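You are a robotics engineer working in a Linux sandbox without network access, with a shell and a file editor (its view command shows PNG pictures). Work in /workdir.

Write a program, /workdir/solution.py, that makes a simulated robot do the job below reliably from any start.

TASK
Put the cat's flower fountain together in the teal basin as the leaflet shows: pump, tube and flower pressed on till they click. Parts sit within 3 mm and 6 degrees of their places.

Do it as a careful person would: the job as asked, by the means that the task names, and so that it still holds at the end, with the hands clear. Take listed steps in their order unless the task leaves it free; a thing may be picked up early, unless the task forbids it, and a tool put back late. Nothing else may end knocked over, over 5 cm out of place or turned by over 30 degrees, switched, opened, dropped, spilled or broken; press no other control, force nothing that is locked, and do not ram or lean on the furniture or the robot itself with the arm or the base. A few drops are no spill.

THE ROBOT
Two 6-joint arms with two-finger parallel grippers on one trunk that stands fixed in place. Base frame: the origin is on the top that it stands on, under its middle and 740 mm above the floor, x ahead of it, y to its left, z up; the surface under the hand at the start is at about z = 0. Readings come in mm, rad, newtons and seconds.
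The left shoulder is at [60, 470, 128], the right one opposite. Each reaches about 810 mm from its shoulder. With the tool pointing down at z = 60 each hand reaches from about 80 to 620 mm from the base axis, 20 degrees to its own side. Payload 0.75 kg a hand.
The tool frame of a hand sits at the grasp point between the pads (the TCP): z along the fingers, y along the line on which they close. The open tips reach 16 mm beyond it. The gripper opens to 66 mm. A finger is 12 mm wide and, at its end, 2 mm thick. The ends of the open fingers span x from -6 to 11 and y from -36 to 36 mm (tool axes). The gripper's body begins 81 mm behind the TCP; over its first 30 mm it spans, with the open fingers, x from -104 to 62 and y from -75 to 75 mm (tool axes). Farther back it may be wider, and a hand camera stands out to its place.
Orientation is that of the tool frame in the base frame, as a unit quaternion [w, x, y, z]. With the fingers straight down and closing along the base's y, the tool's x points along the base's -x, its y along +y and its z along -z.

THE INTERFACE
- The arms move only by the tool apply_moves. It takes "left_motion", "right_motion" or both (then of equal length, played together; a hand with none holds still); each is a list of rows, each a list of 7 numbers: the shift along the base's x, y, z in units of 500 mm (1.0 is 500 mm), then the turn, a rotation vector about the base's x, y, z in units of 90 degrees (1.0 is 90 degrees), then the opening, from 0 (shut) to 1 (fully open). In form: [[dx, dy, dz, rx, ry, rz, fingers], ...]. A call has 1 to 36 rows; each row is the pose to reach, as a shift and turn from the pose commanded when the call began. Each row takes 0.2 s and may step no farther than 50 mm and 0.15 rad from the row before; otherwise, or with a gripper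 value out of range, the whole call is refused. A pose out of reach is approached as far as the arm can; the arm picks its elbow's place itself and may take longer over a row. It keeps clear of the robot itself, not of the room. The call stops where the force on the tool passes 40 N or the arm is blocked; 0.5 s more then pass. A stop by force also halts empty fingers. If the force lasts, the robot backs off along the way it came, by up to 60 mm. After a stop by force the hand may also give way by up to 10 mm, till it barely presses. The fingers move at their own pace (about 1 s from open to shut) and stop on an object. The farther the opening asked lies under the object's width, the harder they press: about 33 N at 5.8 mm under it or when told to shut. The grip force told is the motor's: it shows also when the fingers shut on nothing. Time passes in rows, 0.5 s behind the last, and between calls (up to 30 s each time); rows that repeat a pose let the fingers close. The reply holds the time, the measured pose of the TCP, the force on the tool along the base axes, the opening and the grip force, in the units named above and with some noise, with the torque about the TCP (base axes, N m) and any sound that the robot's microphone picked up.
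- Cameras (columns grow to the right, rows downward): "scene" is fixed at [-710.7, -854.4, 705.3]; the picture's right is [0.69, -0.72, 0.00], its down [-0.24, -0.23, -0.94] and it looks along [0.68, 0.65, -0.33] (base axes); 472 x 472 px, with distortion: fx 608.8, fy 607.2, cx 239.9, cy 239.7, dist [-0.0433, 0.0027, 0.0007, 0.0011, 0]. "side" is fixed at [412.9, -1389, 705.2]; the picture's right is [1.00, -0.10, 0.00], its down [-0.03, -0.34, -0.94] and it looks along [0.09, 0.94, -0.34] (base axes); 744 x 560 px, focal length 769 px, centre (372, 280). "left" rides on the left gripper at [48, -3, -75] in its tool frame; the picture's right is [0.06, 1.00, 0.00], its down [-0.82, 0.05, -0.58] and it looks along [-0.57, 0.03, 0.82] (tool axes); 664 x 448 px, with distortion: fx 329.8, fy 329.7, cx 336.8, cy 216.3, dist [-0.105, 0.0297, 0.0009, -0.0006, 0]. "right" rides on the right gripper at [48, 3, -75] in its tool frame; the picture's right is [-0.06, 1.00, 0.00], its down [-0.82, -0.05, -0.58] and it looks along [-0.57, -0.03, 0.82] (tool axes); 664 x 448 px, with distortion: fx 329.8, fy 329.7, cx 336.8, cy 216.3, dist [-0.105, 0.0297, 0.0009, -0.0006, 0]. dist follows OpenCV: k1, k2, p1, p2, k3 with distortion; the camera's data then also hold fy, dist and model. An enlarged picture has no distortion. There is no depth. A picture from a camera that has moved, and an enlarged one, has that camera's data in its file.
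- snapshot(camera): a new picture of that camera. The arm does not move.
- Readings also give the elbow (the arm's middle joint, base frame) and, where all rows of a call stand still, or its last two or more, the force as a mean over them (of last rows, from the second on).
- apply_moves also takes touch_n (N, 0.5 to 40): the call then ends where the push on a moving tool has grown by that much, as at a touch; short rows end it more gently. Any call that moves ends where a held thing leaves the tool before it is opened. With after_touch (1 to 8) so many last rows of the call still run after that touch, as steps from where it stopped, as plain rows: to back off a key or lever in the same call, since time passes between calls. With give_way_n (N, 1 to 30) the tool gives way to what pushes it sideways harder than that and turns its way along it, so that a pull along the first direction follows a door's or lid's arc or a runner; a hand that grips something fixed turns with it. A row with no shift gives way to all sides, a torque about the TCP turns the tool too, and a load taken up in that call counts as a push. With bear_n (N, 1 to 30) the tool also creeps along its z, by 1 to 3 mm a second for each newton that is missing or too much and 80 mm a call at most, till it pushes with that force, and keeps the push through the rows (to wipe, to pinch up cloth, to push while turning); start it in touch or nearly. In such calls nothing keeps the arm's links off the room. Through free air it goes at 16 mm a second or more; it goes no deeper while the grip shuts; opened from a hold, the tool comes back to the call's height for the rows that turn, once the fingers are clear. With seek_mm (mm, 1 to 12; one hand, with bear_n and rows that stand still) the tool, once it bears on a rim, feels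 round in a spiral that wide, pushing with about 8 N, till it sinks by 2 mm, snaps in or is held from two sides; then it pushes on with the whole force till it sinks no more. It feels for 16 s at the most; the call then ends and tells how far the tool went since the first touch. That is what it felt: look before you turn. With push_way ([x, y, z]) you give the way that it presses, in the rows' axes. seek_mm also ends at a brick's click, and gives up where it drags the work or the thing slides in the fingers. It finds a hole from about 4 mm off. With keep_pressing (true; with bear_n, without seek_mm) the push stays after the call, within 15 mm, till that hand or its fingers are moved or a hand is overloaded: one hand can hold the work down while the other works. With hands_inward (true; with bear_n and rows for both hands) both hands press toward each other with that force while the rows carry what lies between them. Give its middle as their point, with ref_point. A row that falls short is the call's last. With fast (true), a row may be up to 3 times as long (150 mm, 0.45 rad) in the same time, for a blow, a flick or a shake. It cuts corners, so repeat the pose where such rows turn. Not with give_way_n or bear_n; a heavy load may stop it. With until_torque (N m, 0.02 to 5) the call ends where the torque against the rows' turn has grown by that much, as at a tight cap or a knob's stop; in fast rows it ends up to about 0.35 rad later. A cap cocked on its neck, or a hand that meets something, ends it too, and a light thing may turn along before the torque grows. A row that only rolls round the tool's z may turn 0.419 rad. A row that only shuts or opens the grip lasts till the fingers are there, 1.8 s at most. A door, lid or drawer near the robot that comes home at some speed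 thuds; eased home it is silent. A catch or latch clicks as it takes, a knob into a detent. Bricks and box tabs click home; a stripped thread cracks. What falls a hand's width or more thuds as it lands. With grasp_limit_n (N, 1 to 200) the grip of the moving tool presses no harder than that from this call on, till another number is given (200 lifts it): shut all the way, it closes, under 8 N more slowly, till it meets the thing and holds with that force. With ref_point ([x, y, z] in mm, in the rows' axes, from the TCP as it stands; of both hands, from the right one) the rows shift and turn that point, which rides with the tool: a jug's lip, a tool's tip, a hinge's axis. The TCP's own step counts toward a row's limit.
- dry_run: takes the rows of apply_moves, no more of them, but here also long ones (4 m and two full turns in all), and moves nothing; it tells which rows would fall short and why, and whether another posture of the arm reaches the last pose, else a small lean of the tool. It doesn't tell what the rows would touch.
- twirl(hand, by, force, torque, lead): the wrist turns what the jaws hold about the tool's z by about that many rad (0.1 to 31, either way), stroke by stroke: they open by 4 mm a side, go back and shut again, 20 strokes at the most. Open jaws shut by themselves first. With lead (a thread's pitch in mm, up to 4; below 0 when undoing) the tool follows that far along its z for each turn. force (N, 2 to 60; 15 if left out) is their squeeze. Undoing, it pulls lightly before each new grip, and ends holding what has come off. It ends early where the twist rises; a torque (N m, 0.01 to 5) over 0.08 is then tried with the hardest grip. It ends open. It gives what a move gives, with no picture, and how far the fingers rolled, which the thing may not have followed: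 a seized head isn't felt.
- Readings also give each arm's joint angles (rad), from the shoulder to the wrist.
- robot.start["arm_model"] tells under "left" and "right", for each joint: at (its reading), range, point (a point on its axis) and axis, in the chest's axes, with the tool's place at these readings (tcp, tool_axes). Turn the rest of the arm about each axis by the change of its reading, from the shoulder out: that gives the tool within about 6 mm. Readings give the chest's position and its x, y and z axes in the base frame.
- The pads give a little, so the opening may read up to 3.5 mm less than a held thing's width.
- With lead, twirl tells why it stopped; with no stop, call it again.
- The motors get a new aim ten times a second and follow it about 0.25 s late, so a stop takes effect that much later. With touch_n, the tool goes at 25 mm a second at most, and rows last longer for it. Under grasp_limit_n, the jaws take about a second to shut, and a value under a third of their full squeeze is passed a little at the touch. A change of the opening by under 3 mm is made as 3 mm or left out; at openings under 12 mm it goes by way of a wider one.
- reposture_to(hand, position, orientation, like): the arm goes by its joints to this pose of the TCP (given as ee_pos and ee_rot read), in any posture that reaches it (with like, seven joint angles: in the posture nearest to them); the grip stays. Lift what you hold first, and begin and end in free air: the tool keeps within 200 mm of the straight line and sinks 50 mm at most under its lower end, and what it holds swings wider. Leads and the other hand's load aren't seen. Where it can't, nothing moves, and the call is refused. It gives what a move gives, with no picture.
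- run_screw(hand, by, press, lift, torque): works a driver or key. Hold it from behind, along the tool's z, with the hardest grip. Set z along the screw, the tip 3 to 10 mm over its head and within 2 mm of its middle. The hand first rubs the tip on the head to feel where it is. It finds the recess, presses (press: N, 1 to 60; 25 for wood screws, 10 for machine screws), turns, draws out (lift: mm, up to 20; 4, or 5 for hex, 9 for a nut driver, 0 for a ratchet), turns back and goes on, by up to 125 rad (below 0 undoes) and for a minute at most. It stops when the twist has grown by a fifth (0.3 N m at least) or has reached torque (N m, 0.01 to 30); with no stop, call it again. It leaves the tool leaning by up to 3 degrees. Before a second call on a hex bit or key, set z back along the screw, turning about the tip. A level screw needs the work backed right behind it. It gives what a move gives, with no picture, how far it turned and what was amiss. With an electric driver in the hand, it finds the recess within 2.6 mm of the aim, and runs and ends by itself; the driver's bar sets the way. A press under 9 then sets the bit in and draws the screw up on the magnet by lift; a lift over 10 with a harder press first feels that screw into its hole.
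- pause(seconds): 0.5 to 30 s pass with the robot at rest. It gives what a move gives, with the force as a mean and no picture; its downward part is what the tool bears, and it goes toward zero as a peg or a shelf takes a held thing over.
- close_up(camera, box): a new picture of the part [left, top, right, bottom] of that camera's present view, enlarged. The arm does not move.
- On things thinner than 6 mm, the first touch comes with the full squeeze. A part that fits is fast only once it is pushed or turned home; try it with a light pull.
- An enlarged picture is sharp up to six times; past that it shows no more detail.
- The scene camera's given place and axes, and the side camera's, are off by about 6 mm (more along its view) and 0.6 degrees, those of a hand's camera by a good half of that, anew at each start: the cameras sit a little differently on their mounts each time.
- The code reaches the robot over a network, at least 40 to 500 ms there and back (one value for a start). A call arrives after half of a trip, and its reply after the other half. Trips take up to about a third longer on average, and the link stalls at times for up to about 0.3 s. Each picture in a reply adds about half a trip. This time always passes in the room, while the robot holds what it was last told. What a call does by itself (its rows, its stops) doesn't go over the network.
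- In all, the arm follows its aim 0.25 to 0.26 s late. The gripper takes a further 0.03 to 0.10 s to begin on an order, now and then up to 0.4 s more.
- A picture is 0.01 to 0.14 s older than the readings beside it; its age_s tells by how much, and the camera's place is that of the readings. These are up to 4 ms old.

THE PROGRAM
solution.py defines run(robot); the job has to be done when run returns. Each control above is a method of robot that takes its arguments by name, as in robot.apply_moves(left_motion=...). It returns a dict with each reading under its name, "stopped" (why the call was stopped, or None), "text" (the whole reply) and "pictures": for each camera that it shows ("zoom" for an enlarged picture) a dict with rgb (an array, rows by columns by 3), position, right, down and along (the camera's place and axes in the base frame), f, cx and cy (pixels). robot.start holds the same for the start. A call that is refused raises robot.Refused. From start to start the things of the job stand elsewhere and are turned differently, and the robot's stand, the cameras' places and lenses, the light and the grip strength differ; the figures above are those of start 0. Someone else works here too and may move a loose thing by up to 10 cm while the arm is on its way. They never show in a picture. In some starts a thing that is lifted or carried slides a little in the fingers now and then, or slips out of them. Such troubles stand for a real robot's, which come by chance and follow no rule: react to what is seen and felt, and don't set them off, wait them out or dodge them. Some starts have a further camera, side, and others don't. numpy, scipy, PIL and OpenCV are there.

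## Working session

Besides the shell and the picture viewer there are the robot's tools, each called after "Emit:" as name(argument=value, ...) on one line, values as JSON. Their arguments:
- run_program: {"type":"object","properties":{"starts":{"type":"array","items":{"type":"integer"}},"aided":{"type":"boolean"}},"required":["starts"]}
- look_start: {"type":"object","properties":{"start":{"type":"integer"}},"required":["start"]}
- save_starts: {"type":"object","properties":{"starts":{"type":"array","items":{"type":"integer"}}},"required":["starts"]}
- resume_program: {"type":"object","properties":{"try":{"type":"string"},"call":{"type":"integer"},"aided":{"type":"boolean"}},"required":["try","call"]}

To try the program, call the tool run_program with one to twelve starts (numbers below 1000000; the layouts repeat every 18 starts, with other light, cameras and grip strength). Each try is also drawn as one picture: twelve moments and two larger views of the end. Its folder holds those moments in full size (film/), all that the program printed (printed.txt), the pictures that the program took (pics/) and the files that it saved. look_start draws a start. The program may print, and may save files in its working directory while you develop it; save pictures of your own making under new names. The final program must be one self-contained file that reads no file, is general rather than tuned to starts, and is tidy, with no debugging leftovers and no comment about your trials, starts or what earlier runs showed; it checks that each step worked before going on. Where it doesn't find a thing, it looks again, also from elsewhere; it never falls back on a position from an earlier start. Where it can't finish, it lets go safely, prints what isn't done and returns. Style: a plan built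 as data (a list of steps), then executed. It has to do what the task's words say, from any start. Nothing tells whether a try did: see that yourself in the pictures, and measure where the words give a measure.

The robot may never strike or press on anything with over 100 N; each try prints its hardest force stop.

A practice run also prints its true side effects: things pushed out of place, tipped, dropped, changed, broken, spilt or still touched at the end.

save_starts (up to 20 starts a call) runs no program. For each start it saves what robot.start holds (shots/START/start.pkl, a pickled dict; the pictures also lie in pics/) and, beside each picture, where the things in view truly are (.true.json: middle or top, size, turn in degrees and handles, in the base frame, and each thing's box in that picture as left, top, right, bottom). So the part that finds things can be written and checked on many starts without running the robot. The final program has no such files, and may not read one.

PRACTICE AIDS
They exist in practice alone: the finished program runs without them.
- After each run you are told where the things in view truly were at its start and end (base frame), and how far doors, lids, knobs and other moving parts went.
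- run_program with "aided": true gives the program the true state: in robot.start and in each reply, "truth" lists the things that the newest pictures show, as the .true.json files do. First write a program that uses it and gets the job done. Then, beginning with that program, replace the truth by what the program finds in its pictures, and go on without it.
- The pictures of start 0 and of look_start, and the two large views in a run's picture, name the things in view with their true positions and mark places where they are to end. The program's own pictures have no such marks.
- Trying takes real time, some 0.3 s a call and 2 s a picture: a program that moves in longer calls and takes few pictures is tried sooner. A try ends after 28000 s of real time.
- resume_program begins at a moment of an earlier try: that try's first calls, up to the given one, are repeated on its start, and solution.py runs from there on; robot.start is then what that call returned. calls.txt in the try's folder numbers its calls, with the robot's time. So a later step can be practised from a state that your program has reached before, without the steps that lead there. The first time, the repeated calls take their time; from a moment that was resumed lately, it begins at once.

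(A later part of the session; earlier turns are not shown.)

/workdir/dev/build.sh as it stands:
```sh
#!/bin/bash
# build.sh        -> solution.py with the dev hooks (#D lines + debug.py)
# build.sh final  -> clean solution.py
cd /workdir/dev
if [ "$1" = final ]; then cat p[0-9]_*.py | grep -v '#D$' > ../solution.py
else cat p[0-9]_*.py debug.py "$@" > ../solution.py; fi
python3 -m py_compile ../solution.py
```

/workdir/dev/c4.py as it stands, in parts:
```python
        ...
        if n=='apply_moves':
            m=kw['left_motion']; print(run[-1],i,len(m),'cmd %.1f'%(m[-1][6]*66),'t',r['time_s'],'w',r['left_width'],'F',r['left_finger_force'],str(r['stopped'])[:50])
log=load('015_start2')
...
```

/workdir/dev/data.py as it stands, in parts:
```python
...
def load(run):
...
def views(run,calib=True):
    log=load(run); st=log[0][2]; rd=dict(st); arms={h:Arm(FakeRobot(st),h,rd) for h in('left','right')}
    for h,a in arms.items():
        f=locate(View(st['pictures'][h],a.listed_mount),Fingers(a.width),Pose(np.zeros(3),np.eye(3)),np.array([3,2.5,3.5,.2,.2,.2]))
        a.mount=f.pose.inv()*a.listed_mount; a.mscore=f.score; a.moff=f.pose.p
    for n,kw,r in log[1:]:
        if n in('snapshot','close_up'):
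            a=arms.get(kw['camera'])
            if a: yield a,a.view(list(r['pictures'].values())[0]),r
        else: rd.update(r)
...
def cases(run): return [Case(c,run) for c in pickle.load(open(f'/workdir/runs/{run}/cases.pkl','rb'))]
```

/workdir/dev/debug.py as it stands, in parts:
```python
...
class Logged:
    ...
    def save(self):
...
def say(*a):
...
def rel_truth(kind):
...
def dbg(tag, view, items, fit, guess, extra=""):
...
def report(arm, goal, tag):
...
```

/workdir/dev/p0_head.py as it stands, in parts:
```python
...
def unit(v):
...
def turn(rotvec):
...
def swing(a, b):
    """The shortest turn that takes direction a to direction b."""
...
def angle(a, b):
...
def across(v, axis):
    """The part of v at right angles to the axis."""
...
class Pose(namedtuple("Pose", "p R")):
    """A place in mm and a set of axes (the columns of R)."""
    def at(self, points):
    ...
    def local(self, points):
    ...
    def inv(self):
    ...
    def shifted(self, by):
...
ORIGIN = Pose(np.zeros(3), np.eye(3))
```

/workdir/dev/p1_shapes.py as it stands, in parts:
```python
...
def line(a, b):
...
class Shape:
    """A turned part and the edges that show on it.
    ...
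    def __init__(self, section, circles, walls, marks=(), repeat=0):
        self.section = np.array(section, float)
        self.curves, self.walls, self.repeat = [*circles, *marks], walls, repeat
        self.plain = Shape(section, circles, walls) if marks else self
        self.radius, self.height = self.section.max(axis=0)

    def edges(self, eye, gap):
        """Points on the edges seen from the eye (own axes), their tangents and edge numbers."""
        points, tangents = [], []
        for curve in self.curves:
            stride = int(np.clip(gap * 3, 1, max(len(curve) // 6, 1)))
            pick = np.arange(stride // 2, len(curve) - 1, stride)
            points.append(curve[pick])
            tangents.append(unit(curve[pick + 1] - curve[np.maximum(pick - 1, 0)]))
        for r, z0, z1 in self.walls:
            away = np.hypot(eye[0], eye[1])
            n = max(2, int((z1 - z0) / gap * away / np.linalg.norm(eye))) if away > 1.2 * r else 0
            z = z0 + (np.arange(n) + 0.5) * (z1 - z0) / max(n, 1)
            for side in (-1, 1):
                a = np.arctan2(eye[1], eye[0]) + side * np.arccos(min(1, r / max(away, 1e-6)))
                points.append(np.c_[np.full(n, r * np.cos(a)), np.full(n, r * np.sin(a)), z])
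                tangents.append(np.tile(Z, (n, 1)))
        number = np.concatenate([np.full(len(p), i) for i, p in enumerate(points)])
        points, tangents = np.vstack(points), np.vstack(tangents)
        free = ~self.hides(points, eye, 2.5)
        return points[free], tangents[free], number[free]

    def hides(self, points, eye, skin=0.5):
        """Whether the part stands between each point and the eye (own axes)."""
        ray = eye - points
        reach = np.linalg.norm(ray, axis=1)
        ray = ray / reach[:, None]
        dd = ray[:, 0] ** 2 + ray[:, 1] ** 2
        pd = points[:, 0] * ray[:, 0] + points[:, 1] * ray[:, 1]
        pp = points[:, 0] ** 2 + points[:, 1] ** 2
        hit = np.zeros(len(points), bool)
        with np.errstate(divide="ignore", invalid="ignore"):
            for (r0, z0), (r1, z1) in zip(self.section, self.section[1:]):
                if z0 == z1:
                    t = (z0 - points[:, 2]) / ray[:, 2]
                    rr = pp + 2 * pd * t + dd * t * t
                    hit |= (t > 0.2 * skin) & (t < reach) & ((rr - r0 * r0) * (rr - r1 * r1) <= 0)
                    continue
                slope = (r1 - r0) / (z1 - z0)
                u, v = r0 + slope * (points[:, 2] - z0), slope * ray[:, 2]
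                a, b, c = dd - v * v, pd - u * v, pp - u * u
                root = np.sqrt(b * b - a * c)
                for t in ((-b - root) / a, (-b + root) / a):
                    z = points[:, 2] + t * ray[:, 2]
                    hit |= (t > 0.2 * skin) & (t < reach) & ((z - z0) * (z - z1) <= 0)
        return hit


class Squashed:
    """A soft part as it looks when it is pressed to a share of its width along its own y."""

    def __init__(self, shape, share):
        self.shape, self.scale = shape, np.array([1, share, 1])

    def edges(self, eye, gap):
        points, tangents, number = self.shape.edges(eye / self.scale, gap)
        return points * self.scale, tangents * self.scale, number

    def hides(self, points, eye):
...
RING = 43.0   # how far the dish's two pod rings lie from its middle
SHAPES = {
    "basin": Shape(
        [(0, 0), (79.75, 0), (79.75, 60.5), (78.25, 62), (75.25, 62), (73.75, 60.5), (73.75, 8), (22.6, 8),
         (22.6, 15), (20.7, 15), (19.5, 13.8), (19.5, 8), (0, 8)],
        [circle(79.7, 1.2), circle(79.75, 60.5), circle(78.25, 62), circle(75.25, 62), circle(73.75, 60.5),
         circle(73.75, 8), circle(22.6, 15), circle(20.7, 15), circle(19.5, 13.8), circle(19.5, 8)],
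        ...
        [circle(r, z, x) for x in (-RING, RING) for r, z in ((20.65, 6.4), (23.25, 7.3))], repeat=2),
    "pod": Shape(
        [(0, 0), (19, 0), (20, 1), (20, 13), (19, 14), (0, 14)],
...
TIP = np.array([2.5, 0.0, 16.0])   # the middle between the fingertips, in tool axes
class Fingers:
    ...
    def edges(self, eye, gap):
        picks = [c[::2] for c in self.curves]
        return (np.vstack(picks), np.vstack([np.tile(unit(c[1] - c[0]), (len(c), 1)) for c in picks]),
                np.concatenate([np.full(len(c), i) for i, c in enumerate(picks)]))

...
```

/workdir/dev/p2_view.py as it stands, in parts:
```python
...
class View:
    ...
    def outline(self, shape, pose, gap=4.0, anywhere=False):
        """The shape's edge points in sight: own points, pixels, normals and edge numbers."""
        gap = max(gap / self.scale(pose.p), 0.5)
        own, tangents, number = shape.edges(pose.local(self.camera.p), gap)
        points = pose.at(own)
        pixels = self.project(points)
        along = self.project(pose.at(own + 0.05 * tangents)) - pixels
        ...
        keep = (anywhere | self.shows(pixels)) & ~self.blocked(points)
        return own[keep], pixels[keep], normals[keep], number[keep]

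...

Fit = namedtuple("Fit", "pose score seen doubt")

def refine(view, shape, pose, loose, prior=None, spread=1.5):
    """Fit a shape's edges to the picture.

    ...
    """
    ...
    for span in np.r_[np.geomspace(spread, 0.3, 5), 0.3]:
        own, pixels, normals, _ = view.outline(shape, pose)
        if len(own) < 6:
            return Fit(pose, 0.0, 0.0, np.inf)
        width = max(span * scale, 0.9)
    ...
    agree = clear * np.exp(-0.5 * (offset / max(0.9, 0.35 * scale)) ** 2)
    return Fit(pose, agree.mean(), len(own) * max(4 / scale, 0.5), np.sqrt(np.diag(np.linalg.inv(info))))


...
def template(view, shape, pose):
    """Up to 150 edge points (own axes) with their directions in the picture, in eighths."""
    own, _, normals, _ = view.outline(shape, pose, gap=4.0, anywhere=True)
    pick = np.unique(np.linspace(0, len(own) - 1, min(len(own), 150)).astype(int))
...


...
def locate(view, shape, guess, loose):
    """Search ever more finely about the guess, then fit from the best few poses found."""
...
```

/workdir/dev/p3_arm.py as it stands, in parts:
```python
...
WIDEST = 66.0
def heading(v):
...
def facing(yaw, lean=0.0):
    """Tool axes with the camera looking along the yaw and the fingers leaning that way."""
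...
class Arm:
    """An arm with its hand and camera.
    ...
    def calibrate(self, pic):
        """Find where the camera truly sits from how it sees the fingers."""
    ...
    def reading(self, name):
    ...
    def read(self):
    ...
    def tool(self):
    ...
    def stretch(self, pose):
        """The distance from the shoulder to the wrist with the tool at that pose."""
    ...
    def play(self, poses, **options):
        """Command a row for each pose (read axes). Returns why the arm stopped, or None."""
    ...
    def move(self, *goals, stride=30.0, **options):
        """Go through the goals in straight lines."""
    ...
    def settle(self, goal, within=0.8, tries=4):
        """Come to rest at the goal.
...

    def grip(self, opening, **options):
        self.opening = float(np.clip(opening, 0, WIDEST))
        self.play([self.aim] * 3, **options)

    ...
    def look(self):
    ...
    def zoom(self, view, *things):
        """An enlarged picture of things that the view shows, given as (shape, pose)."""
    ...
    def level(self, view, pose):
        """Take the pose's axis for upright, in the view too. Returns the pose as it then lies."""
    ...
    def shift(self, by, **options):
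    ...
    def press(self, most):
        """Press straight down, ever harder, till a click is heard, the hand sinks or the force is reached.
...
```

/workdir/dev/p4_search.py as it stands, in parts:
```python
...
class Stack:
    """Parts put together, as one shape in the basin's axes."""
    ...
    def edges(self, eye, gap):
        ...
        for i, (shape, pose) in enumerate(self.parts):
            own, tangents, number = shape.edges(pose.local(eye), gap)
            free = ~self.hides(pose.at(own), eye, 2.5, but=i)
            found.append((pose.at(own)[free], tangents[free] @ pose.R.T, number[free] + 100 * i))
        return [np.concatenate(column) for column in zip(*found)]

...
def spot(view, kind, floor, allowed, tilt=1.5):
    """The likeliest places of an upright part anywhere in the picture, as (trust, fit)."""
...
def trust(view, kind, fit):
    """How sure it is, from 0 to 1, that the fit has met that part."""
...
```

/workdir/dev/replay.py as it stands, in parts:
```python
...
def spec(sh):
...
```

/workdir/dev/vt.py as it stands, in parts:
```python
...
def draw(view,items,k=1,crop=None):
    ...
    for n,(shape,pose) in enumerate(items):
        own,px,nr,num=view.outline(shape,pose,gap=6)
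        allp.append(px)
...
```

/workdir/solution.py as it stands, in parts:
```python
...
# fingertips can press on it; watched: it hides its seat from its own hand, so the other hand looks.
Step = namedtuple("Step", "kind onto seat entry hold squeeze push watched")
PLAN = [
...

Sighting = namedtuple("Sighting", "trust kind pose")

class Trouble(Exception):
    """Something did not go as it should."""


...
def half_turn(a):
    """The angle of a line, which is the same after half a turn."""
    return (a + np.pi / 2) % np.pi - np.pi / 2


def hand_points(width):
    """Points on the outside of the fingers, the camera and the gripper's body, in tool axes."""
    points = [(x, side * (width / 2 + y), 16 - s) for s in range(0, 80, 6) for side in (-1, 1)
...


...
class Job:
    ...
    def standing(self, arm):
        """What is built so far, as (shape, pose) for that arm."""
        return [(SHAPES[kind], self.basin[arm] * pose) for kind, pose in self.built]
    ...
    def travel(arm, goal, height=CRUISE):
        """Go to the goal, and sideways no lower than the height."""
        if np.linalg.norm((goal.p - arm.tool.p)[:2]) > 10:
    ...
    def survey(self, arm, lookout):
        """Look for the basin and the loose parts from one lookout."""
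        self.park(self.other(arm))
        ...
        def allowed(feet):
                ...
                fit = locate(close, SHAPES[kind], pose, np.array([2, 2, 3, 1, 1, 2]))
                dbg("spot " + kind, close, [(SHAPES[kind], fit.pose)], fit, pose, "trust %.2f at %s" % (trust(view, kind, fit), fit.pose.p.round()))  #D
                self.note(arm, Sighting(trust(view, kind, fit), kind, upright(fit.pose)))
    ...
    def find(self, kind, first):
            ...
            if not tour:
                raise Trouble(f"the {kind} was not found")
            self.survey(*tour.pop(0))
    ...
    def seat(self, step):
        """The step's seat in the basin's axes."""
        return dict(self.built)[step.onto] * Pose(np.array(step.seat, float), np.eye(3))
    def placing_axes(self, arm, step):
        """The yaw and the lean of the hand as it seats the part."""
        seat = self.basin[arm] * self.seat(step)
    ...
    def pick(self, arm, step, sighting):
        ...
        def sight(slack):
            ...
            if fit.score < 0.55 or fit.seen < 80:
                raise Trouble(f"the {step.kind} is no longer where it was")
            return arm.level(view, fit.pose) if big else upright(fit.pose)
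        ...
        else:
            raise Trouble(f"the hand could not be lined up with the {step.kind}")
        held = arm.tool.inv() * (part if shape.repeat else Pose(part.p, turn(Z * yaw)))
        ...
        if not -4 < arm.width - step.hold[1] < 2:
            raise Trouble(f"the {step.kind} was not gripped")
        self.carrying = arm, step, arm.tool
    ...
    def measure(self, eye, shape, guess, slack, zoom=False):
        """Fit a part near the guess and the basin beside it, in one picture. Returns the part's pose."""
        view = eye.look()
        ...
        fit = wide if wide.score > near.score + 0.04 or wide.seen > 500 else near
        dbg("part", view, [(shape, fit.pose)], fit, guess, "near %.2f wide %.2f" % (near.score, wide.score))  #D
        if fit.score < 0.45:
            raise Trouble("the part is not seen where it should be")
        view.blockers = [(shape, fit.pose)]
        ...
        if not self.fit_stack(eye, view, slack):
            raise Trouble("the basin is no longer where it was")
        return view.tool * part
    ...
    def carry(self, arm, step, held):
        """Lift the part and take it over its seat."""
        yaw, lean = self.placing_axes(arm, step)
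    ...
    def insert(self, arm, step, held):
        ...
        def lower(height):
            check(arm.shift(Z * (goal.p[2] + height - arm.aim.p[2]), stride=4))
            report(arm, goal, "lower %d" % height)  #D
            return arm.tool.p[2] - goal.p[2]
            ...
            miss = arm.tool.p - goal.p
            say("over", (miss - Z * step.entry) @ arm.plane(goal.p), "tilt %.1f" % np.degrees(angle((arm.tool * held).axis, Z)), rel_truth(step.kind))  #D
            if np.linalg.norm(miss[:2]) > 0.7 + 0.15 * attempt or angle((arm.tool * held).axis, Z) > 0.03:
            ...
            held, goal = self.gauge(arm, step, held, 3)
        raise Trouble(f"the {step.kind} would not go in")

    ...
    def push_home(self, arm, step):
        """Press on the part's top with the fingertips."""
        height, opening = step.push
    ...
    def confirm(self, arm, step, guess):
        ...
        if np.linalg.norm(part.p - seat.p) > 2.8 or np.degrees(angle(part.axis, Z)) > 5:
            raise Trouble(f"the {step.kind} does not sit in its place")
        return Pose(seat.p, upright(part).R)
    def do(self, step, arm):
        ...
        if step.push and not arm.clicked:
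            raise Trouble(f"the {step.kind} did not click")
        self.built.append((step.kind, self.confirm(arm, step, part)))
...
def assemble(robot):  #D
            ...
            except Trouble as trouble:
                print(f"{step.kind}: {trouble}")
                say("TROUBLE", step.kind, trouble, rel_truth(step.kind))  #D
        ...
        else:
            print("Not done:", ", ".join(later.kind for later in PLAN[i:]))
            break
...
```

View /tmp/m.png

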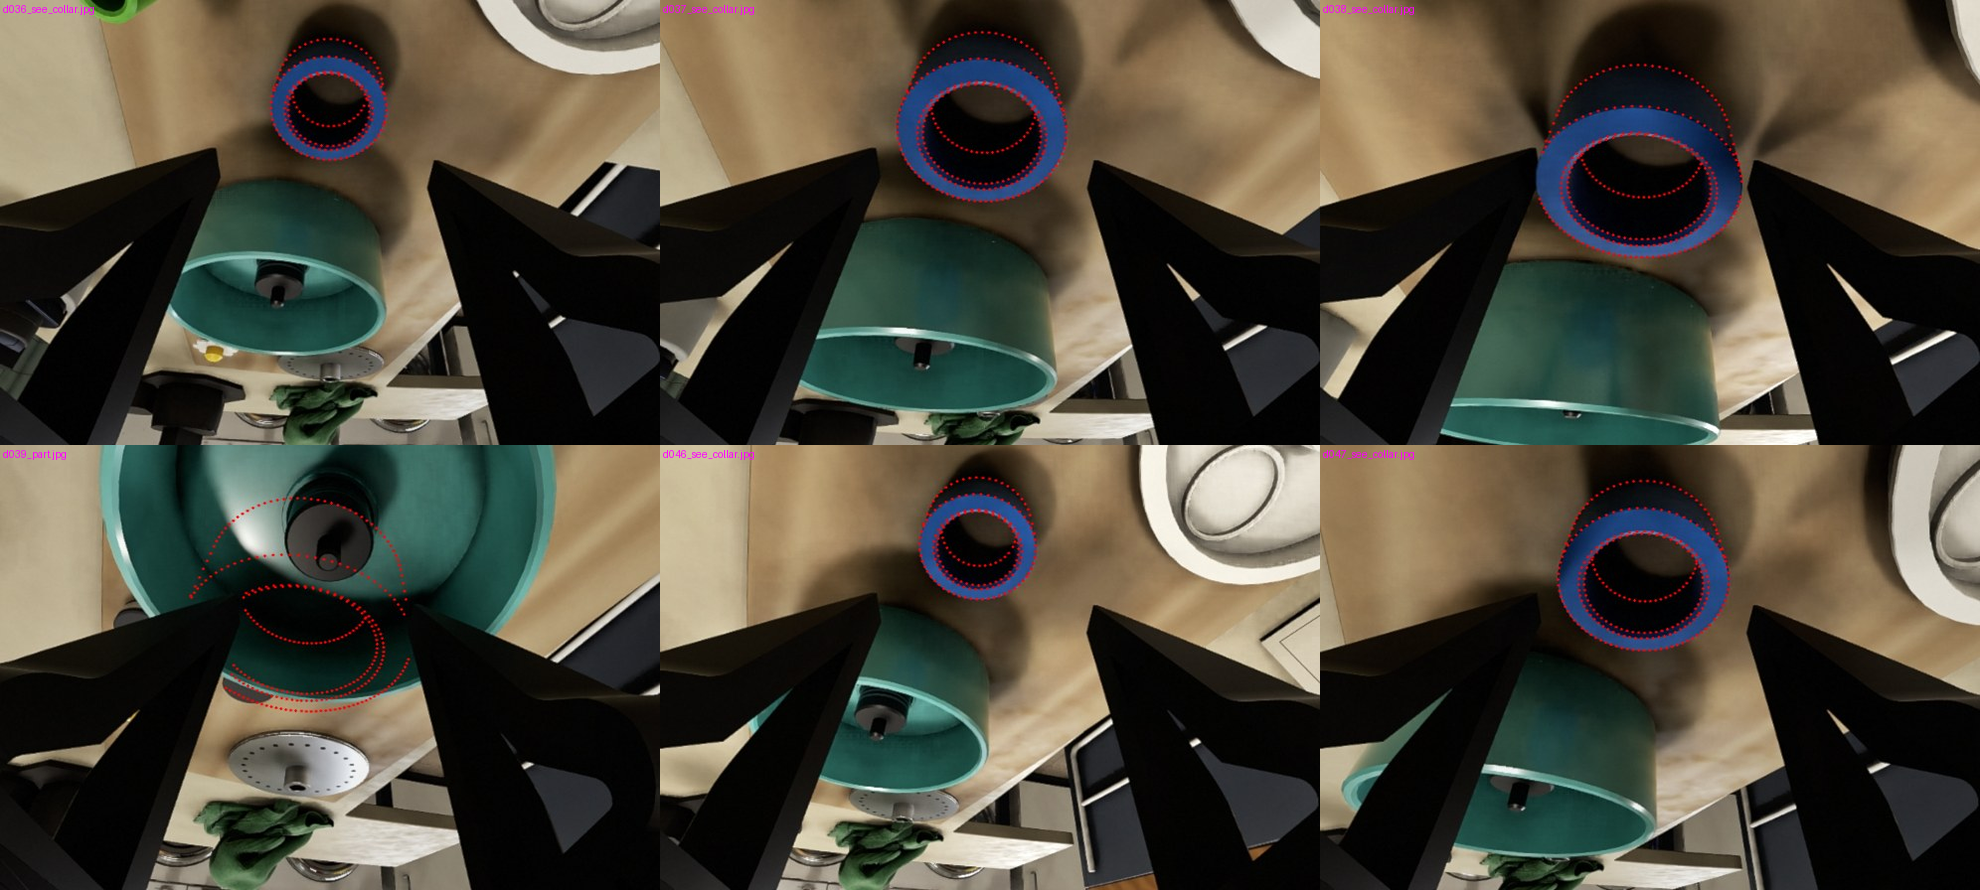

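```bash
cd /workdir/dev; cp p5_job.py old_p5_015.txt; python3 - <<'EOF'
import re
s=open('p1_shapes.py').read()
s=s.replace('''        self.radius, self.height = self.section.max(axis=0)
''','''        self.radius, self.height = self.section.max(axis=0)
        rim = np.vstack([line(a, b) for a, b in zip(section, section[1:])])
        self.skyline = np.array([(r, rim[np.abs(rim[:, 0] - r) < 1, 1].max())
                                 for r in np.linspace(rim[:, 0].min(), self.radius, 40)])
''')
s=s.replace('''        return hit


class Squashed''','''        return hit

    def gap(self, points):
        """How near the points (own axes) come to the part as they are lowered from above."""
        beside = np.hypot(points[:, 0], points[:, 1])[:, None] - self.skyline[:, 0]
        return np.hypot(beside, np.maximum(points[:, 2:] - self.skyline[:, 1], 0)).min()


class Squashed''')
s=s.replace('''    "pod": Shape(''','''    "ring": Shape([(20.65, 0), (23.25, 0), (23.25, 4), (21.6, 4), (20.65, 3.1), (20.65, 0)], [], []),
    "pod": Shape(''')
open('p1_shapes.py','w').write(s)

s=open('p3_arm.py').read()
s=s.replace('''        self.opening = float(np.clip(opening, 0, WIDEST))
        self.play([self.aim] * 3, **options)''','''        """Send the fingers to an opening and wait till they are at rest."""
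        self.opening = float(np.clip(opening, 0, WIDEST))
        self.play([self.aim] * 6)''').replace("def grip(self, opening, **options)","def grip(self, opening)")
open('p3_arm.py','w').write(s)
EOF
cat > p5_job.py <<'EOF'


# ---------------------------------------------------------------- the plan

# kind: the part; onto: what it is seated on; seat: where its foot ends on that; entry: how far above
# its seat it begins to engage; hold: at what height and width the pads take it; squeeze: how far under
# that width they are sent; push: for a part that has to click, at what height and opening the
# fingertips can press on it; watched: it hides its seat from its own hand, so the other hand looks.
Step = namedtuple("Step", "kind onto seat entry hold squeeze push watched")
PLAN = [
    Step("pump", "basin", (0, 0, 8), 7, (18, 38), 38, (30, 22), False),
    Step("collar", "basin", (0, 0, 15), 23, (13, 56), 3, None, False),
    Step("tube", "basin", (0, 0, 38), 14, (56, 17), 17, (67, 0), False),
    Step("dish", "basin", (0, 0, 46), 60, (13.5, 28), 28, None, True),
    Step("pod", "dish", (RING, 0, 3.3), 4, (9.5, 40), 5, None, False),
    Step("pod", "dish", (-RING, 0, 3.3), 4, (9.5, 40), 5, None, False),
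    Step("disc", "basin", (0, 0, 65), 41, (17, 30), 30, None, True),
    Step("flower", "basin", (0, 0, 95), 11, (25, 22), 22, (32, 0), False),
]
ATTEMPTS = 6   # at each step

# Places to look from: degrees inward about the shoulder, and mm from it.
LOOKOUTS = [(52, 430), (52, 330), (52, 240), (20, 400), (75, 330), (20, 250), (75, 190), (35, 160)]
# Where a part that catches on its seat's edge is tried next: mm away from the shoulder and across.
NUDGES = [(-0.3, 0), (-1.5, 0), (-0.5, 1.5), (-0.5, -1.5), (1.2, 0), (-2.2, 1.5), (-2.2, -1.5), (1, 2), (1, -2)]
FLOORS = {"basin": 8, "dish": 3.3, "disc": 6}   # where things lie in the wide parts
PAD = np.array([2.1, 0, 11])   # the middle between the pads, in tool axes
CRUISE = 170.0                 # the height at which an empty hand clears everything

Sighting = namedtuple("Sighting", "trust kind pose")
Load = namedtuple("Load", "arm held taken")   # the part's pose in the tool, and the tool's as it took it


class Trouble(Exception):
    """Something did not go as it should."""


def check(stopped):
    if stopped:
        raise Trouble(stopped)


def upright(pose):
    return Pose(pose.p, swing(pose.axis, Z) @ pose.R)


def tilt(pose):
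    return np.degrees(angle(pose.axis, Z))


def apart(a, b):
    """The distance between points as seen from above."""
    return np.linalg.norm((a - b)[..., :2], axis=-1)


def overlap(a, b):
    return apart(a.pose.p, b.pose.p) < 0.8 * (SHAPES[a.kind].radius + SHAPES[b.kind].radius)


def half_turn(a):
    """The angle of a line, which is the same after half a turn."""
    return (a + np.pi / 2) % np.pi - np.pi / 2


def hand_points(width):
    """Points on the outside of the fingers, the camera and the gripper's body, in tool axes."""
    points = [(x, side * (width / 2 + y), 16 - s) for s in range(0, 80, 6) for side in (-1, 1)
              for x in (-3 - 0.36 * s, 2, 8 + 0.2 * s) for y in (0.1 * s, 2 + 0.45 * s)]
    points += [(x, y, z) for x, z in ((30, -88), (48, -75), (68, -61)) for y in (-25, -12, 0, 12, 25)]
    points += [(x, y, -81) for x in range(-104, 63, 15) for y in range(-75, 76, 15)]
    return np.array(points, float)


class Job:
    def __init__(self, robot):
        readings = dict(robot.start)
        self.arms = [Arm(robot, side, readings) for side in ("left", "right")]
        self.built = [("basin", ORIGIN)]   # the parts in place, in the basin's axes
        self.basin = {}                    # where each arm sees the basin
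        self.loose = [step.kind for step in PLAN]
        self.sightings = []                # of the loose parts, the newest first
        self.load = None

    def other(self, arm):
        return self.arms[arm is self.arms[0]]

    def nearest(self, point):
        return min(self.arms, key=lambda arm: apart(point, arm.shoulder))

    def standing(self, arm):
        """What is built so far, as (shape, pose) for that arm."""
        return [(SHAPES[kind], self.basin[arm] * pose) for kind, pose in self.built]

    def widest(self):
        """The topmost of the wide parts in place, and its pose in the basin's axes."""
        return [(kind, pose) for kind, pose in self.built if kind in FLOORS][-1]

    def seat(self, step):
        """The step's seat in the basin's axes."""
        return dict(self.built)[step.onto] * Pose(np.array(step.seat, float), np.eye(3))

    # ------------------------------------------------------------ getting about

    @staticmethod
    def travel(arm, goal, height=CRUISE):
        """Go to the goal, and sideways no lower than the height."""
        if apart(goal.p, arm.tool.p) > 10:
            if arm.tool.p[2] < height - 5:
                check(arm.shift(Z * (height + 15 - arm.tool.p[2]), stride=15))
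            check(arm.move(goal.shifted(Z * max(height - goal.p[2], 0))))
        check(arm.move(goal))

    @staticmethod
    def post(arm, inward, reach, height):
        yaw = -np.sign(arm.shoulder[1]) * np.radians(inward)
        return Pose(arm.shoulder * (1, 1, 0) + turn(Z * yaw) @ (reach, 0, height), facing(yaw))

    def park(self, arm):
        goal = self.post(arm, 20, 280, 230)
        if np.linalg.norm(arm.tool.p - goal.p) > 40:
            self.travel(arm, goal)

    def face_basin(self, arm, back, height, lean):
        """Bring an empty hand to look at the basin, from that far back and that high."""
        arm.opening = WIDEST
        plane = arm.plane(self.basin[arm].p)
        self.travel(arm, Pose(self.basin[arm].p + plane @ (-back, 0, height), facing(heading(plane[:, 0]), lean)))

    def watch(self, arm):
        """Post the arm beside the basin, to watch the other hand's work."""
        for _ in range(3):
            before = self.basin[arm].p
            self.face_basin(arm, 210, 160, 26)
            if self.find_stack(arm, arm.look(), 10) and apart(self.basin[arm].p, before) < 25:
                return
        raise Trouble("the basin is no longer where it was")

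    # ------------------------------------------------------------ finding

    def fit_stack(self, arm, view, guess, slack):
        """Find what is built so far near the guess, and level the arm by it."""
        stack = Stack(self.built)
        spin = 0.1 if "dish" not in dict(self.built) else 2 if slack > 3 else 0.3
        loose = np.array([slack, slack, min(slack, 6), 1.5, 1.5, spin])
        fit = locate(view, stack, guess, loose)
        fit = refine(view, stack, fit.pose, loose * (2, 2, 2, 2, 2, 1), spread=0.8)
        dbg("stack", view, [(stack, fit.pose)], fit, guess)  #D
        if fit.score < 0.42 or fit.seen < 200:
            return False
        before, self.basin[arm] = self.basin.get(arm), arm.level(view, fit.pose)
        if before is None or apart(before.p, fit.pose.p) > 30:
            self.basin[self.other(arm)] = self.basin[arm]
        return True

    def find_stack(self, arm, view, slack):
        """Find what is built so far where it was last seen, or else anywhere in the picture."""
        if self.basin and self.fit_stack(arm, view, self.basin[arm], slack):
            return True
        kind, seat = self.widest()
        sure, fit = max(spot(view, kind, 5 + seat.p[2], lambda feet: True, tilt=4),
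                        key=lambda one: one[0], default=(0, None))
        if sure < 0.38:
            return False
        fit = refine(view, SHAPES[kind], fit.pose, np.array([20, 20, 20, 6, 6, 1]))
        guesses = [fit.pose * Pose(np.zeros(3), turn(Z * a)) * seat.inv() for a in (0, np.pi)]
        before = self.basin.get(arm, ORIGIN)
        return self.fit_stack(arm, view, min(guesses, key=lambda pose: angle(pose.R[:, 0], before.R[:, 0])), 4)

    def scan(self, arm, view, kinds, floor, allowed):
        """Note the loose parts that the picture shows on that floor, each checked on an enlargement."""
        found = [Sighting(sure, kind, fit.pose) for kind in sorted(set(kinds))
                 for sure, fit in spot(view, kind, floor, allowed) if sure > 0.45]
        while found:
            first = max(found, key=lambda one: one.trust)
            rivals = {one.kind: one for one in sorted(found, key=lambda one: one.trust) if overlap(one, first)}
            found = [one for one in found if not overlap(one, first)]
            if any(old.kind == first.kind and old.trust > 0.8 and apart(old.pose.p, first.pose.p) < 10
                   for old in self.sightings):
                continue
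            close = arm.zoom(view, (SHAPES[first.kind], first.pose))
            checked = []
            for _, kind, pose in rivals.values():
                fit = locate(close, SHAPES[kind], pose, np.array([2, 2, 3, 1, 1, 2]))
                dbg("spot " + kind, close, [(SHAPES[kind], fit.pose)], fit, pose, "trust %.2f at %s" % (trust(view, kind, fit), fit.pose.p.round()))  #D
                checked.append(Sighting(trust(view, kind, fit), kind, upright(fit.pose)))
            self.note(max(checked, key=lambda one: one.trust))

    def note(self, new):
        """Keep a sighting, unless a surer one of another part stands in its place."""
        if new.trust > max([0.6] + [old.trust for old in self.sightings if old.kind != new.kind and overlap(old, new)]):
            rest = [old for old in self.sightings if not overlap(old, new)]
            alike = [new] + [old for old in rest if old.kind == new.kind]
            self.sightings = alike[:self.loose.count(new.kind)] + [old for old in rest if old.kind != new.kind]

    def scan_board(self, arm, view, allowed):
        basin = self.basin[arm].p
        self.scan(arm, view, self.loose, basin[2], lambda feet: allowed(feet) & (apart(feet, basin) > 85))

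    def survey(self, arm, lookout):
        """Look for the basin and the loose parts from one lookout."""
        self.park(self.other(arm))
        arm.opening = WIDEST
        self.travel(arm, self.post(arm, *lookout, 280))
        view = arm.look()
        if self.find_stack(arm, view, 10) or self.basin:
            self.scan_board(arm, view, lambda feet: apart(feet, arm.shoulder) < 540)

    def find(self, kind, first):
        """A sighting of a part of that kind; the arms look round for one if there is none."""
        arms = [first, self.other(first)]
        tour = [(arm, lookout) for group in (LOOKOUTS[:3], LOOKOUTS[3:]) for arm in arms for lookout in group]
        while not any(one.kind == kind for one in self.sightings):
            if not tour:
                raise Trouble(f"the {kind} was not found")
            self.survey(*tour.pop(0))
        return next(one for one in self.sightings if one.kind == kind)

    # ------------------------------------------------------------ taking a part

    def placing_axes(self, arm, step):
        """The yaw and the lean of the hand as it seats the part."""
        seat = self.basin[arm] * self.seat(step)
        yaw, leans = heading(seat.p - arm.shoulder), (12, 16, 20, 24)
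        if any(step.seat[:2]):   # beside the tube, which the fingers have to straddle
            off = half_turn(yaw - heading(seat.p - self.basin[arm].p))
            yaw, leans = yaw + np.clip(off, -0.38, 0.38) - off, (12, 16)
        highest = seat.p + Z * (step.entry + step.hold[0] + 45)
        return yaw, next((lean for lean in leans if arm.stretch(Pose(highest, facing(yaw, lean))) < 550), leans[-1])

    def grasp(self, arm, step, part, yaw):
        """The tool's pose that has the part between the pads."""
        axes = facing(yaw, self.placing_axes(arm, step)[1])
        return Pose(part.p + Z * step.hold[0] - axes @ PAD, axes)

    def room(self, arm, step, part, yaw, opening):
        """How far the hand stays from other things as it goes down round the part."""
        points = self.grasp(arm, step, part, yaw).at(hand_points(opening))
        things = self.standing(arm) + [(SHAPES[one.kind], one.pose) for one in self.sightings
                                       if not overlap(one, Sighting(1, step.kind, part))]
        return min(shape.gap(pose.local(points)) for shape, pose in things if shape is not SHAPES["ring"])

    def sight(self, arm, step, view, guess, slack):
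        """The pose of a part that stands about where it is guessed, or None."""
        shape = SHAPES[step.kind]
        big = shape.radius > 50
        view.blockers = self.standing(arm)
        loose = np.array([slack, slack, min(slack, 6), *[1.5 if big else 0.7] * 2, 3])
        fit = locate(view, shape, guess, loose)
        if step.kind == "tube" and fit.score > 0.4:   # its rim's edges lie too close for the whole picture
            view = arm.zoom(view, (shape, fit.pose))
            fit = locate(view, shape, fit.pose, np.r_[2.5, 2.5, 4, loose[3:]])
        dbg("see " + step.kind, view, [(shape, fit.pose)], fit, guess)  #D
        if fit.score < 0.55 or fit.seen < 80:
            return None
        return arm.level(view, fit.pose) if big and apart(fit.pose.p, self.basin[arm].p) > 85 else upright(fit.pose)

    def approach(self, arm, step, part):
        """Come over the part, turned so that the fingers have room. Returns its pose and that yaw."""
        natural = self.placing_axes(arm, step)[0]
        ways = [(natural + np.radians(a * side), min(step.hold[1] + spare, WIDEST))
                for spare in (26, 14, 9) for a in range(0, 91, 15) for side in (1, -1)]
        way, moved = None, True
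        for _ in range(5):
            rooms = {one: min(self.room(arm, step, part, *one), 8) for one in ways}
            if not moved and rooms[way] > max(rooms.values()) - 2:
                return part, way[0]
            way = max(ways, key=rooms.get)
            say("pick", step.kind, "yaw %.0f of %.0f open %d room %.0f" % (np.degrees(way[0]), np.degrees(natural), way[1], self.room(arm, step, part, *way)))  #D
            arm.opening = way[1]
            self.travel(arm, self.grasp(arm, step, part, way[0]).shifted(turn(Z * way[0]) @ (-20, 0, 75)))
            view = arm.look()
            seen = self.sight(arm, step, view, part, 12)
            clear = SHAPES[step.kind].radius if seen else 0
            self.scan_board(arm, view, lambda feet: (apart(feet, part.p) < 170) & (apart(feet, (seen or part).p) > clear))
            if seen is None:
                raise Trouble(f"the {step.kind} is no longer where it was")
            part, moved = seen, apart(seen.p, part.p) > 20
        raise Trouble(f"the hand finds no room round the {step.kind}")

    def pick(self, step, sighting):
        """Close the fingers of the nearer hand on the part."""
        arm = self.nearest(sighting.pose.p)
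        self.sightings = [one for one in self.sightings if one is not sighting]
        self.park(self.other(arm))
        first, yaw = self.approach(arm, step, sighting.pose)

        def look_again(slack):
            seen = self.sight(arm, step, arm.look(), part, slack)
            if seen is None or apart(seen.p, first.p) > 7:
                self.note(Sighting(0.7, step.kind, seen or part))
                raise Trouble(f"the {step.kind} is no longer where it was")
            return seen, arm.tool.p - self.grasp(arm, step, seen, yaw).p

        part = first
        for attempt in range(6):
            arm.settle(self.grasp(arm, step, part, yaw).shifted(Z * 25), within=1.5, tries=2)
            part, miss = look_again(4)
            say("above", miss @ turn(Z * yaw))  #D
            if np.linalg.norm(miss[:2]) > 2.2:
                continue
            check(arm.shift(-Z * miss[2], stride=6, touch_n=10))
            part, miss = look_again(2)
            say("down", miss @ turn(Z * yaw))  #D
            if (np.abs(miss @ turn(Z * yaw)) < np.array([2.5, 3.0, 2.0]) + 0.2 * attempt).all():
                break
        else:
            self.note(Sighting(0.7, step.kind, part))
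            raise Trouble(f"the hand could not be lined up with the {step.kind}")
        held = arm.tool.inv() * (part if SHAPES[step.kind].repeat else Pose(part.p, turn(Z * yaw)))
        arm.grip(step.hold[1] - step.squeeze)
        say("gripped", arm.width, arm.reading("finger_force"))  #D
        self.load = Load(arm, held.shifted(-Y * held.at(Z * step.hold[0])[1]), arm.tool)
        if not self.gripping(step):
            raise Trouble(f"the {step.kind} was not gripped")

    def gripping(self, step):
        """Whether the fingers stand as they do with the part between them."""
        return -(6 if step.kind == "collar" else 3.5) < self.load.arm.width - step.hold[1] < 2

    # ------------------------------------------------------------ seating a part

    def measure(self, eye, shape, guess, slack, zoom=False):
        """Fit a part near the guess and the basin beside it, in one picture. Returns the part's pose."""
        view = eye.look()
        if zoom:
            view = eye.zoom(view, (shape, guess), (SHAPES["basin"], self.basin[eye]))
        view.blockers = self.standing(eye)
        near = refine(view, shape, guess, np.array([0.6, 0.6, 0.6, 0.7, 0.7, 1]), spread=0.7)
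        wide = locate(view, shape, guess, np.array([*np.clip([slack, slack, slack], 2.5, (12, 12, 6)), 3, 3, 3]))
        fit = wide if wide.score > near.score + 0.04 or wide.seen > 500 else near
        dbg("part", view, [(shape, fit.pose)], fit, guess, "near %.2f wide %.2f" % (near.score, wide.score))  #D
        if fit.score < 0.45:
            raise Trouble("the part is not seen where it should be")
        view.blockers = [(shape, fit.pose)]
        part = view.tool.inv() * fit.pose
        if not self.fit_stack(eye, view, self.basin[eye], slack):
            raise Trouble("the basin is no longer where it was")
        return view.tool * part

    def gauge(self, step, slack):
        """Look at the held part and its seat. Returns the tool's pose that has the part seated."""
        arm, held, _ = self.load
        shape = SHAPES[step.kind]
        if not self.gripping(step):
            raise Trouble(f"the {step.kind} slipped out")
        if step.kind == "collar":
            shape = Squashed(shape, min(arm.width / step.hold[1], 1))
        if step.watched:
            eye = self.other(arm)
            guess = self.basin[eye] * self.basin[arm].inv() * arm.tool * held
            part = self.measure(eye, shape, guess, slack, zoom=True)
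            held = Pose(held.at(Z * step.hold[0]), arm.tool.R.T @ part.R) * Pose(-Z * step.hold[0], np.eye(3))
            self.basin[arm] = self.basin[eye].shifted((arm.tool * held).p - part.p)
        else:
            part = self.measure(arm, shape, arm.tool * held, slack)
            held = arm.tool.inv() * part
        self.load = self.load._replace(held=held)
        axes = upright(arm.tool * held).R @ held.R.T
        return Pose((self.basin[arm] * self.seat(step)).p - axes @ held.p, axes)

    def carry(self, step):
        """Lift the part and take it over its seat."""
        arm, held, _ = self.load
        axes = facing(*self.placing_axes(arm, step))
        axes = swing(axes @ held.axis, Z) @ axes
        if step.kind == "dish":   # its rings go where the hands can get at them
            off = half_turn(heading(axes @ held.R[:, 0]) - np.pi / 2)
            axes = turn(Z * (np.clip(off, -0.25, 0.25) - off)) @ axes
        top = max([SHAPES[one.kind].height for one in self.sightings] + [Stack(self.built).height])
        over = (self.basin[arm] * self.seat(step)).p + Z * (top + 20 - self.seat(step).p[2])
        self.travel(arm, Pose(over - axes @ held.p, axes), (over - axes @ held.p)[2])

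    def insert(self, step):
        """Line the held part up over its seat and lower it in."""
        def lower(height):
            check(arm.shift(Z * (goal.p[2] + height - arm.aim.p[2]), stride=4))
            report(arm, goal, "lower %d" % height)  #D
            return arm.tool.p[2] - goal.p[2]

        arm = self.load.arm
        arm.settle(self.gauge(step, 10).shifted(Z * (step.entry + 15)), tries=1)
        goal = self.gauge(step, 3)
        for nudge in NUDGES:
            nudge = arm.plane(goal.p) @ (*nudge, 0)
            for attempt in range(8):
                arm.settle(goal.shifted(nudge + Z * (step.entry + 5)), within=0.6, tries=3)
                goal = self.gauge(step, 2)
                say("over", (arm.tool.p - goal.p - Z * step.entry) @ arm.plane(goal.p), "tilt %.1f" % tilt(arm.tool * self.load.held), rel_truth(step.kind))  #D
                if apart(arm.tool.p, goal.p + nudge) < 0.7 + 0.15 * attempt and tilt(arm.tool * self.load.held) < 1.7:
                    break
            else:
                raise Trouble(f"the {step.kind} could not be lined up with its place")
            arm.clicked = False
            height = lower(max(step.entry - 9, -2))
            if height < step.entry - 1.5:
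                if step.entry > 9:
                    height = lower(0 if step.push else -2)
                if height < (6 if step.push else 3):
                    return
            say("STUCK", height)  #D
            check(arm.shift(Z * (step.entry + 30 - height), stride=6))
            goal = self.gauge(step, 3)
        raise Trouble(f"the {step.kind} would not go in")

    def release(self, step):
        arm, self.load = self.load.arm, None
        arm.grip(min(step.hold[1] + 14, WIDEST))
        check(arm.shift(Z * 60, stride=10))

    def push_home(self, arm, step):
        """Press on the part's top with the fingertips."""
        height, opening = step.push
        axes = facing(*self.placing_axes(arm, step))
        arm.grip(opening)
        for _ in range(4):
            seat = self.basin[arm] * self.seat(step)
            goal = Pose(self.measure(arm, SHAPES[step.kind], seat, 3).at(Z * height) - axes @ (TIP + X), axes)
            if np.linalg.norm(arm.tool.p - goal.p - 6 * Z) < 2 and apart(arm.tool.p, goal.p) < 1:
                break
            arm.settle(goal.shifted(6 * Z), within=0.6)
        check(arm.shift(Z * (goal.p[2] - 2 - arm.aim.p[2]), stride=3))
        report(arm, goal, "on top")  #D
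        arm.press(32)
        check(arm.shift(Z * 60, stride=10))

    def inspect(self, eye, step, guess):
        """Look at the part in its place. Returns its pose in the basin's axes, or None if it is not there."""
        shape = SHAPES[step.kind]
        view = eye.look()
        if step.watched:
            view = eye.zoom(view, (SHAPES["basin"], self.basin[eye]), (shape, self.basin[eye] * guess))
        built, self.built = self.built, self.built + [(step.kind, guess)]
        found = self.fit_stack(eye, view, self.basin[eye], 4)
        self.built = built
        if not found:
            return None
        guess = self.basin[eye] * guess
        close = view if step.watched else eye.zoom(view, (shape, guess))
        close.blockers = self.standing(eye)
        near = refine(close, shape, guess, np.array([1, 1, 0.6, 0.7, 0.7, 2]), spread=1)
        wide = locate(close, shape, guess, np.array([3, 3, 3, 3, 3, 3]))
        fit = wide if wide.score > near.score + 0.04 else near
        dbg("inspect", close, [(shape, fit.pose)], fit, guess, "near %.2f wide %.2f" % (near.score, wide.score))  #D
        return self.basin[eye].inv() * fit.pose if fit.score > 0.5 else None

    def finish(self, arm, step, part):
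        """Press the part home if it has still to click, and count it as built if it sits in its place."""
        seat = self.seat(step)
        say("CONFIRM", step.kind, part and (part.p - seat.p, "tilt %.1f" % tilt(part)), rel_truth(step.kind))  #D
        if part is None:
            raise Trouble(f"the {step.kind} is not in its place")
        if step.push and not arm.clicked and apart(part.p, seat.p) < 2.5 and tilt(part) < 8:
            self.push_home(arm, step)
            if not arm.clicked:
                raise Trouble(f"the {step.kind} did not click")
        elif np.linalg.norm(part.p - seat.p) > 3 or tilt(part) > 4.5:
            self.note(Sighting(1, step.kind, self.basin[arm] * part))
            raise Trouble(f"the {step.kind} does not sit in its place")
        self.built.append((step.kind, Pose(seat.p, upright(part).R)))
        if step.kind == "dish":
            self.built += [("ring", self.seat(later)) for later in PLAN if later.onto == "dish"]
        self.loose.remove(step.kind)

    def do(self, step, arm):
        """Take the part, unless it is held already, and seat it."""
        if not self.load:
            self.pick(step, self.find(step.kind, arm))
        arm = self.load.arm
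        eye = self.other(arm) if step.watched else arm
        if step.watched:
            self.watch(eye)
        self.carry(step)
        self.insert(step)
        if step.push and not arm.clicked:
            arm.press(28)
        guess = Pose(self.seat(step).p, upright(self.basin[arm].inv() * arm.tool * self.load.held).R)
        self.release(step)
        self.finish(arm, step, self.inspect(eye, step, guess))

    def recover(self, step):
        """Put back what is held and lift the hands."""
        if self.load:
            arm, _, taken = self.load
            if self.gripping(step):
                self.travel(arm, taken.shifted(Z * 15), CRUISE + 20)
                arm.settle(taken.shifted(Z * 8), within=2, tries=2)
                arm.shift(-Z * 10, stride=3, touch_n=6)
            self.release(step)
        for arm in self.arms:
            if arm.tool.p[2] < CRUISE - 20:
                arm.grip(max(arm.opening, min(arm.width + 12, WIDEST)))
                arm.shift(Z * (CRUISE + 15 - arm.tool.p[2]), stride=15)


def run(robot):
    robot = watch(robot)  #D
    try:  #D
        assemble(robot)  #D
    finally:  #D
        robot.save()  #D
def assemble(robot):  #D
    job = Job(robot)
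    for arm in job.arms:
        score = arm.calibrate(robot.start["pictures"][arm.side])
        say("mount", score, arm.mount.p - arm.listed_mount.p)  #D
    for arm in job.arms:
        for lookout in LOOKOUTS[:3]:
            job.survey(arm, lookout)
    for i, step in enumerate(PLAN):
        arm = next((job.nearest(one.pose.p) for one in job.sightings if one.kind == step.kind), job.arms[0])
        for _ in range(ATTEMPTS):
            try:
                job.do(step, arm)
                break
            except Trouble as trouble:
                print(f"{step.kind}: {trouble}")
                say("TROUBLE", step.kind, trouble, rel_truth(step.kind))  #D
                job.recover(step)
                if "not found" in str(trouble): return  #D
        else:
            print("Not done:", ", ".join(later.kind for later in PLAN[i:]))
            break
    for arm in job.arms:
        job.park(arm)
EOF
python3 - <<'EOF'
s=open('/workdir/dev/p1_shapes.py').read()
s=s.replace('''        points, tangents = [], []
        for curve in self.curves:''','''        points, tangents = [np.zeros((0, 3))], [np.zeros((0, 3))]
        for curve in self.curves:''')
s=s.replace('''        number = np.concatenate([np.full(len(p), i) for i, p in enumerate(points)])
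        points, tangents = np.vstack(points), np.vstack(tangents)
        free = ~self.hides(points, eye, 2.5)
        return points[free], tangents[free], number[free]''','''        points, tangents = np.vstack(points), np.vstack(tangents)
        free = ~self.hides(points, eye, 2.5)
        return points[free], tangents[free]''')
s=s.replace("their tangents and edge numbers.","and their tangents.").replace("(own axes), and their","(own axes) and their")
s=s.replace('''        points, tangents, number = self.shape.edges(eye / self.scale, gap)
        return points * self.scale, tangents * self.scale, number''','''        return [part * self.scale for part in self.shape.edges(eye / self.scale, gap)]''')
s=s.replace('''        return (np.vstack(picks), np.vstack([np.tile(unit(c[1] - c[0]), (len(c), 1)) for c in picks]),
                np.concatenate([np.full(len(c), i) for i, c in enumerate(picks)]))''','''        return np.vstack(picks), np.vstack([np.tile(unit(c[1] - c[0]), (len(c), 1)) for c in picks])''')
open('/workdir/dev/p1_shapes.py','w').write(s)
s=open('/workdir/dev/p2_view.py').read()
s=s.replace("own points, pixels, normals and edge numbers.","own points, pixels and normals.")
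s=s.replace("own, tangents, number = shape.edges","own, tangents = shape.edges").replace("normals[keep], number[keep]","normals[keep]")
s=s.replace("own, pixels, normals, _ = view.outline","own, pixels, normals = view.outline").replace("own, _, normals, _ = view.outline","own, _, normals = view.outline")
s=s.replace('"pose score seen doubt"','"pose score seen"').replace("0.0, 0.0, np.inf)","0.0, 0.0)").replace(", np.sqrt(np.diag(np.linalg.inv(info))))",")")
open('/workdir/dev/p2_view.py','w').write(s)
s=open('/workdir/dev/p4_search.py').read()
s=s.replace("own, tangents, number = shape.edges","own, tangents = shape.edges").replace(", number[free] + 100 * i))","))")
open('/workdir/dev/p4_search.py','w').write(s)
s=open('/workdir/dev/vt.py').read()
s=s.replace("own,px,nr,num=","own,px,nr=")
open('/workdir/dev/vt.py','w').write(s)
EOF
./build.sh; python3 - <<'EOF'
import sys; sys.path.insert(0,'/workdir/dev')
from data import *
for k,s in SHAPES.items(): print(k,s.skyline[::8].tolist())
c=cases('015_start0')[109]; v=c.view()
parts=[(k,Pose(*p)) for k,p in c.spec[1]]; d=dict(parts)['dish']
st=Stack(parts+[('ring',d*Pose(np.array([s*43,0,3.3]),np.eye(3))) for s in(1,-1)])
t=time.time(); print(locate(v,st,c.guess,np.array([2,2,2,1,1,1.])).score,time.time()-t)
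t=time.time(); print(locate(v,c.shape,c.guess,np.array([2,2,2,1,1,1.])).score,time.time()-t)
EOF
```

```text
basin [[0.0, 8.0], [16.358974358974358, 8.0], [32.717948717948715, 8.0], [49.07692307692307, 8.0], [65.43589743589743, 8.0]]
pump [[0.0, 44.0], [3.8974358974358974, 44.0], [7.794871794871795, 30.0], [11.692307692307692, 30.0], [15.58974358974359, 30.0]]
collar [[19.7, 21.357142857142858], [21.402564102564103, 22.0], [23.105128205128203, 22.0], [24.807692307692307, 22.0], [26.51025641025641, 22.0]]
tube [[5.4, 67.8], [6.035897435897436, 68.0], [6.671794871794872, 68.0], [7.307692307692308, 68.0], [7.943589743589744, 68.0]]
dish [[9.2, 20.1], [23.68205128205128, 3.3], [38.16410256410256, 3.3], [52.64615384615384, 3.3], [67.12820512820512, 3.3]]
ring [[20.65, 4.0], [21.183333333333334, 4.0], [21.716666666666665, 4.0], [22.25, 4.0], [22.78333333333333, 4.0]]
pod [[0.0, 14.0], [4.102564102564102, 14.0], [8.205128205128204, 14.0], [12.307692307692307, 14.0], [16.41025641025641, 14.0]]
disc [[9.2, 26.0], [23.68205128205128, 6.0], [38.16410256410256, 6.0], [52.64615384615384, 6.0], [67.12820512820512, 6.0]]
flower [[0.0, 32.0], [5.128205128205129, 32.0], [10.256410256410257, 29.433333333333334], [15.384615384615387, 17.8], [20.512820512820515, 17.8]]
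0.7570014780161054 0.6370859146118164
0.7570014780161054 0.34877443313598633
```

```bash
cd /workdir/dev; sed -i 's/else 2 if slack > 3 else 0.3/else 3 if slack > 3 else 0.3/' p5_job.py; ./build.sh
```

```text
(no output)
```

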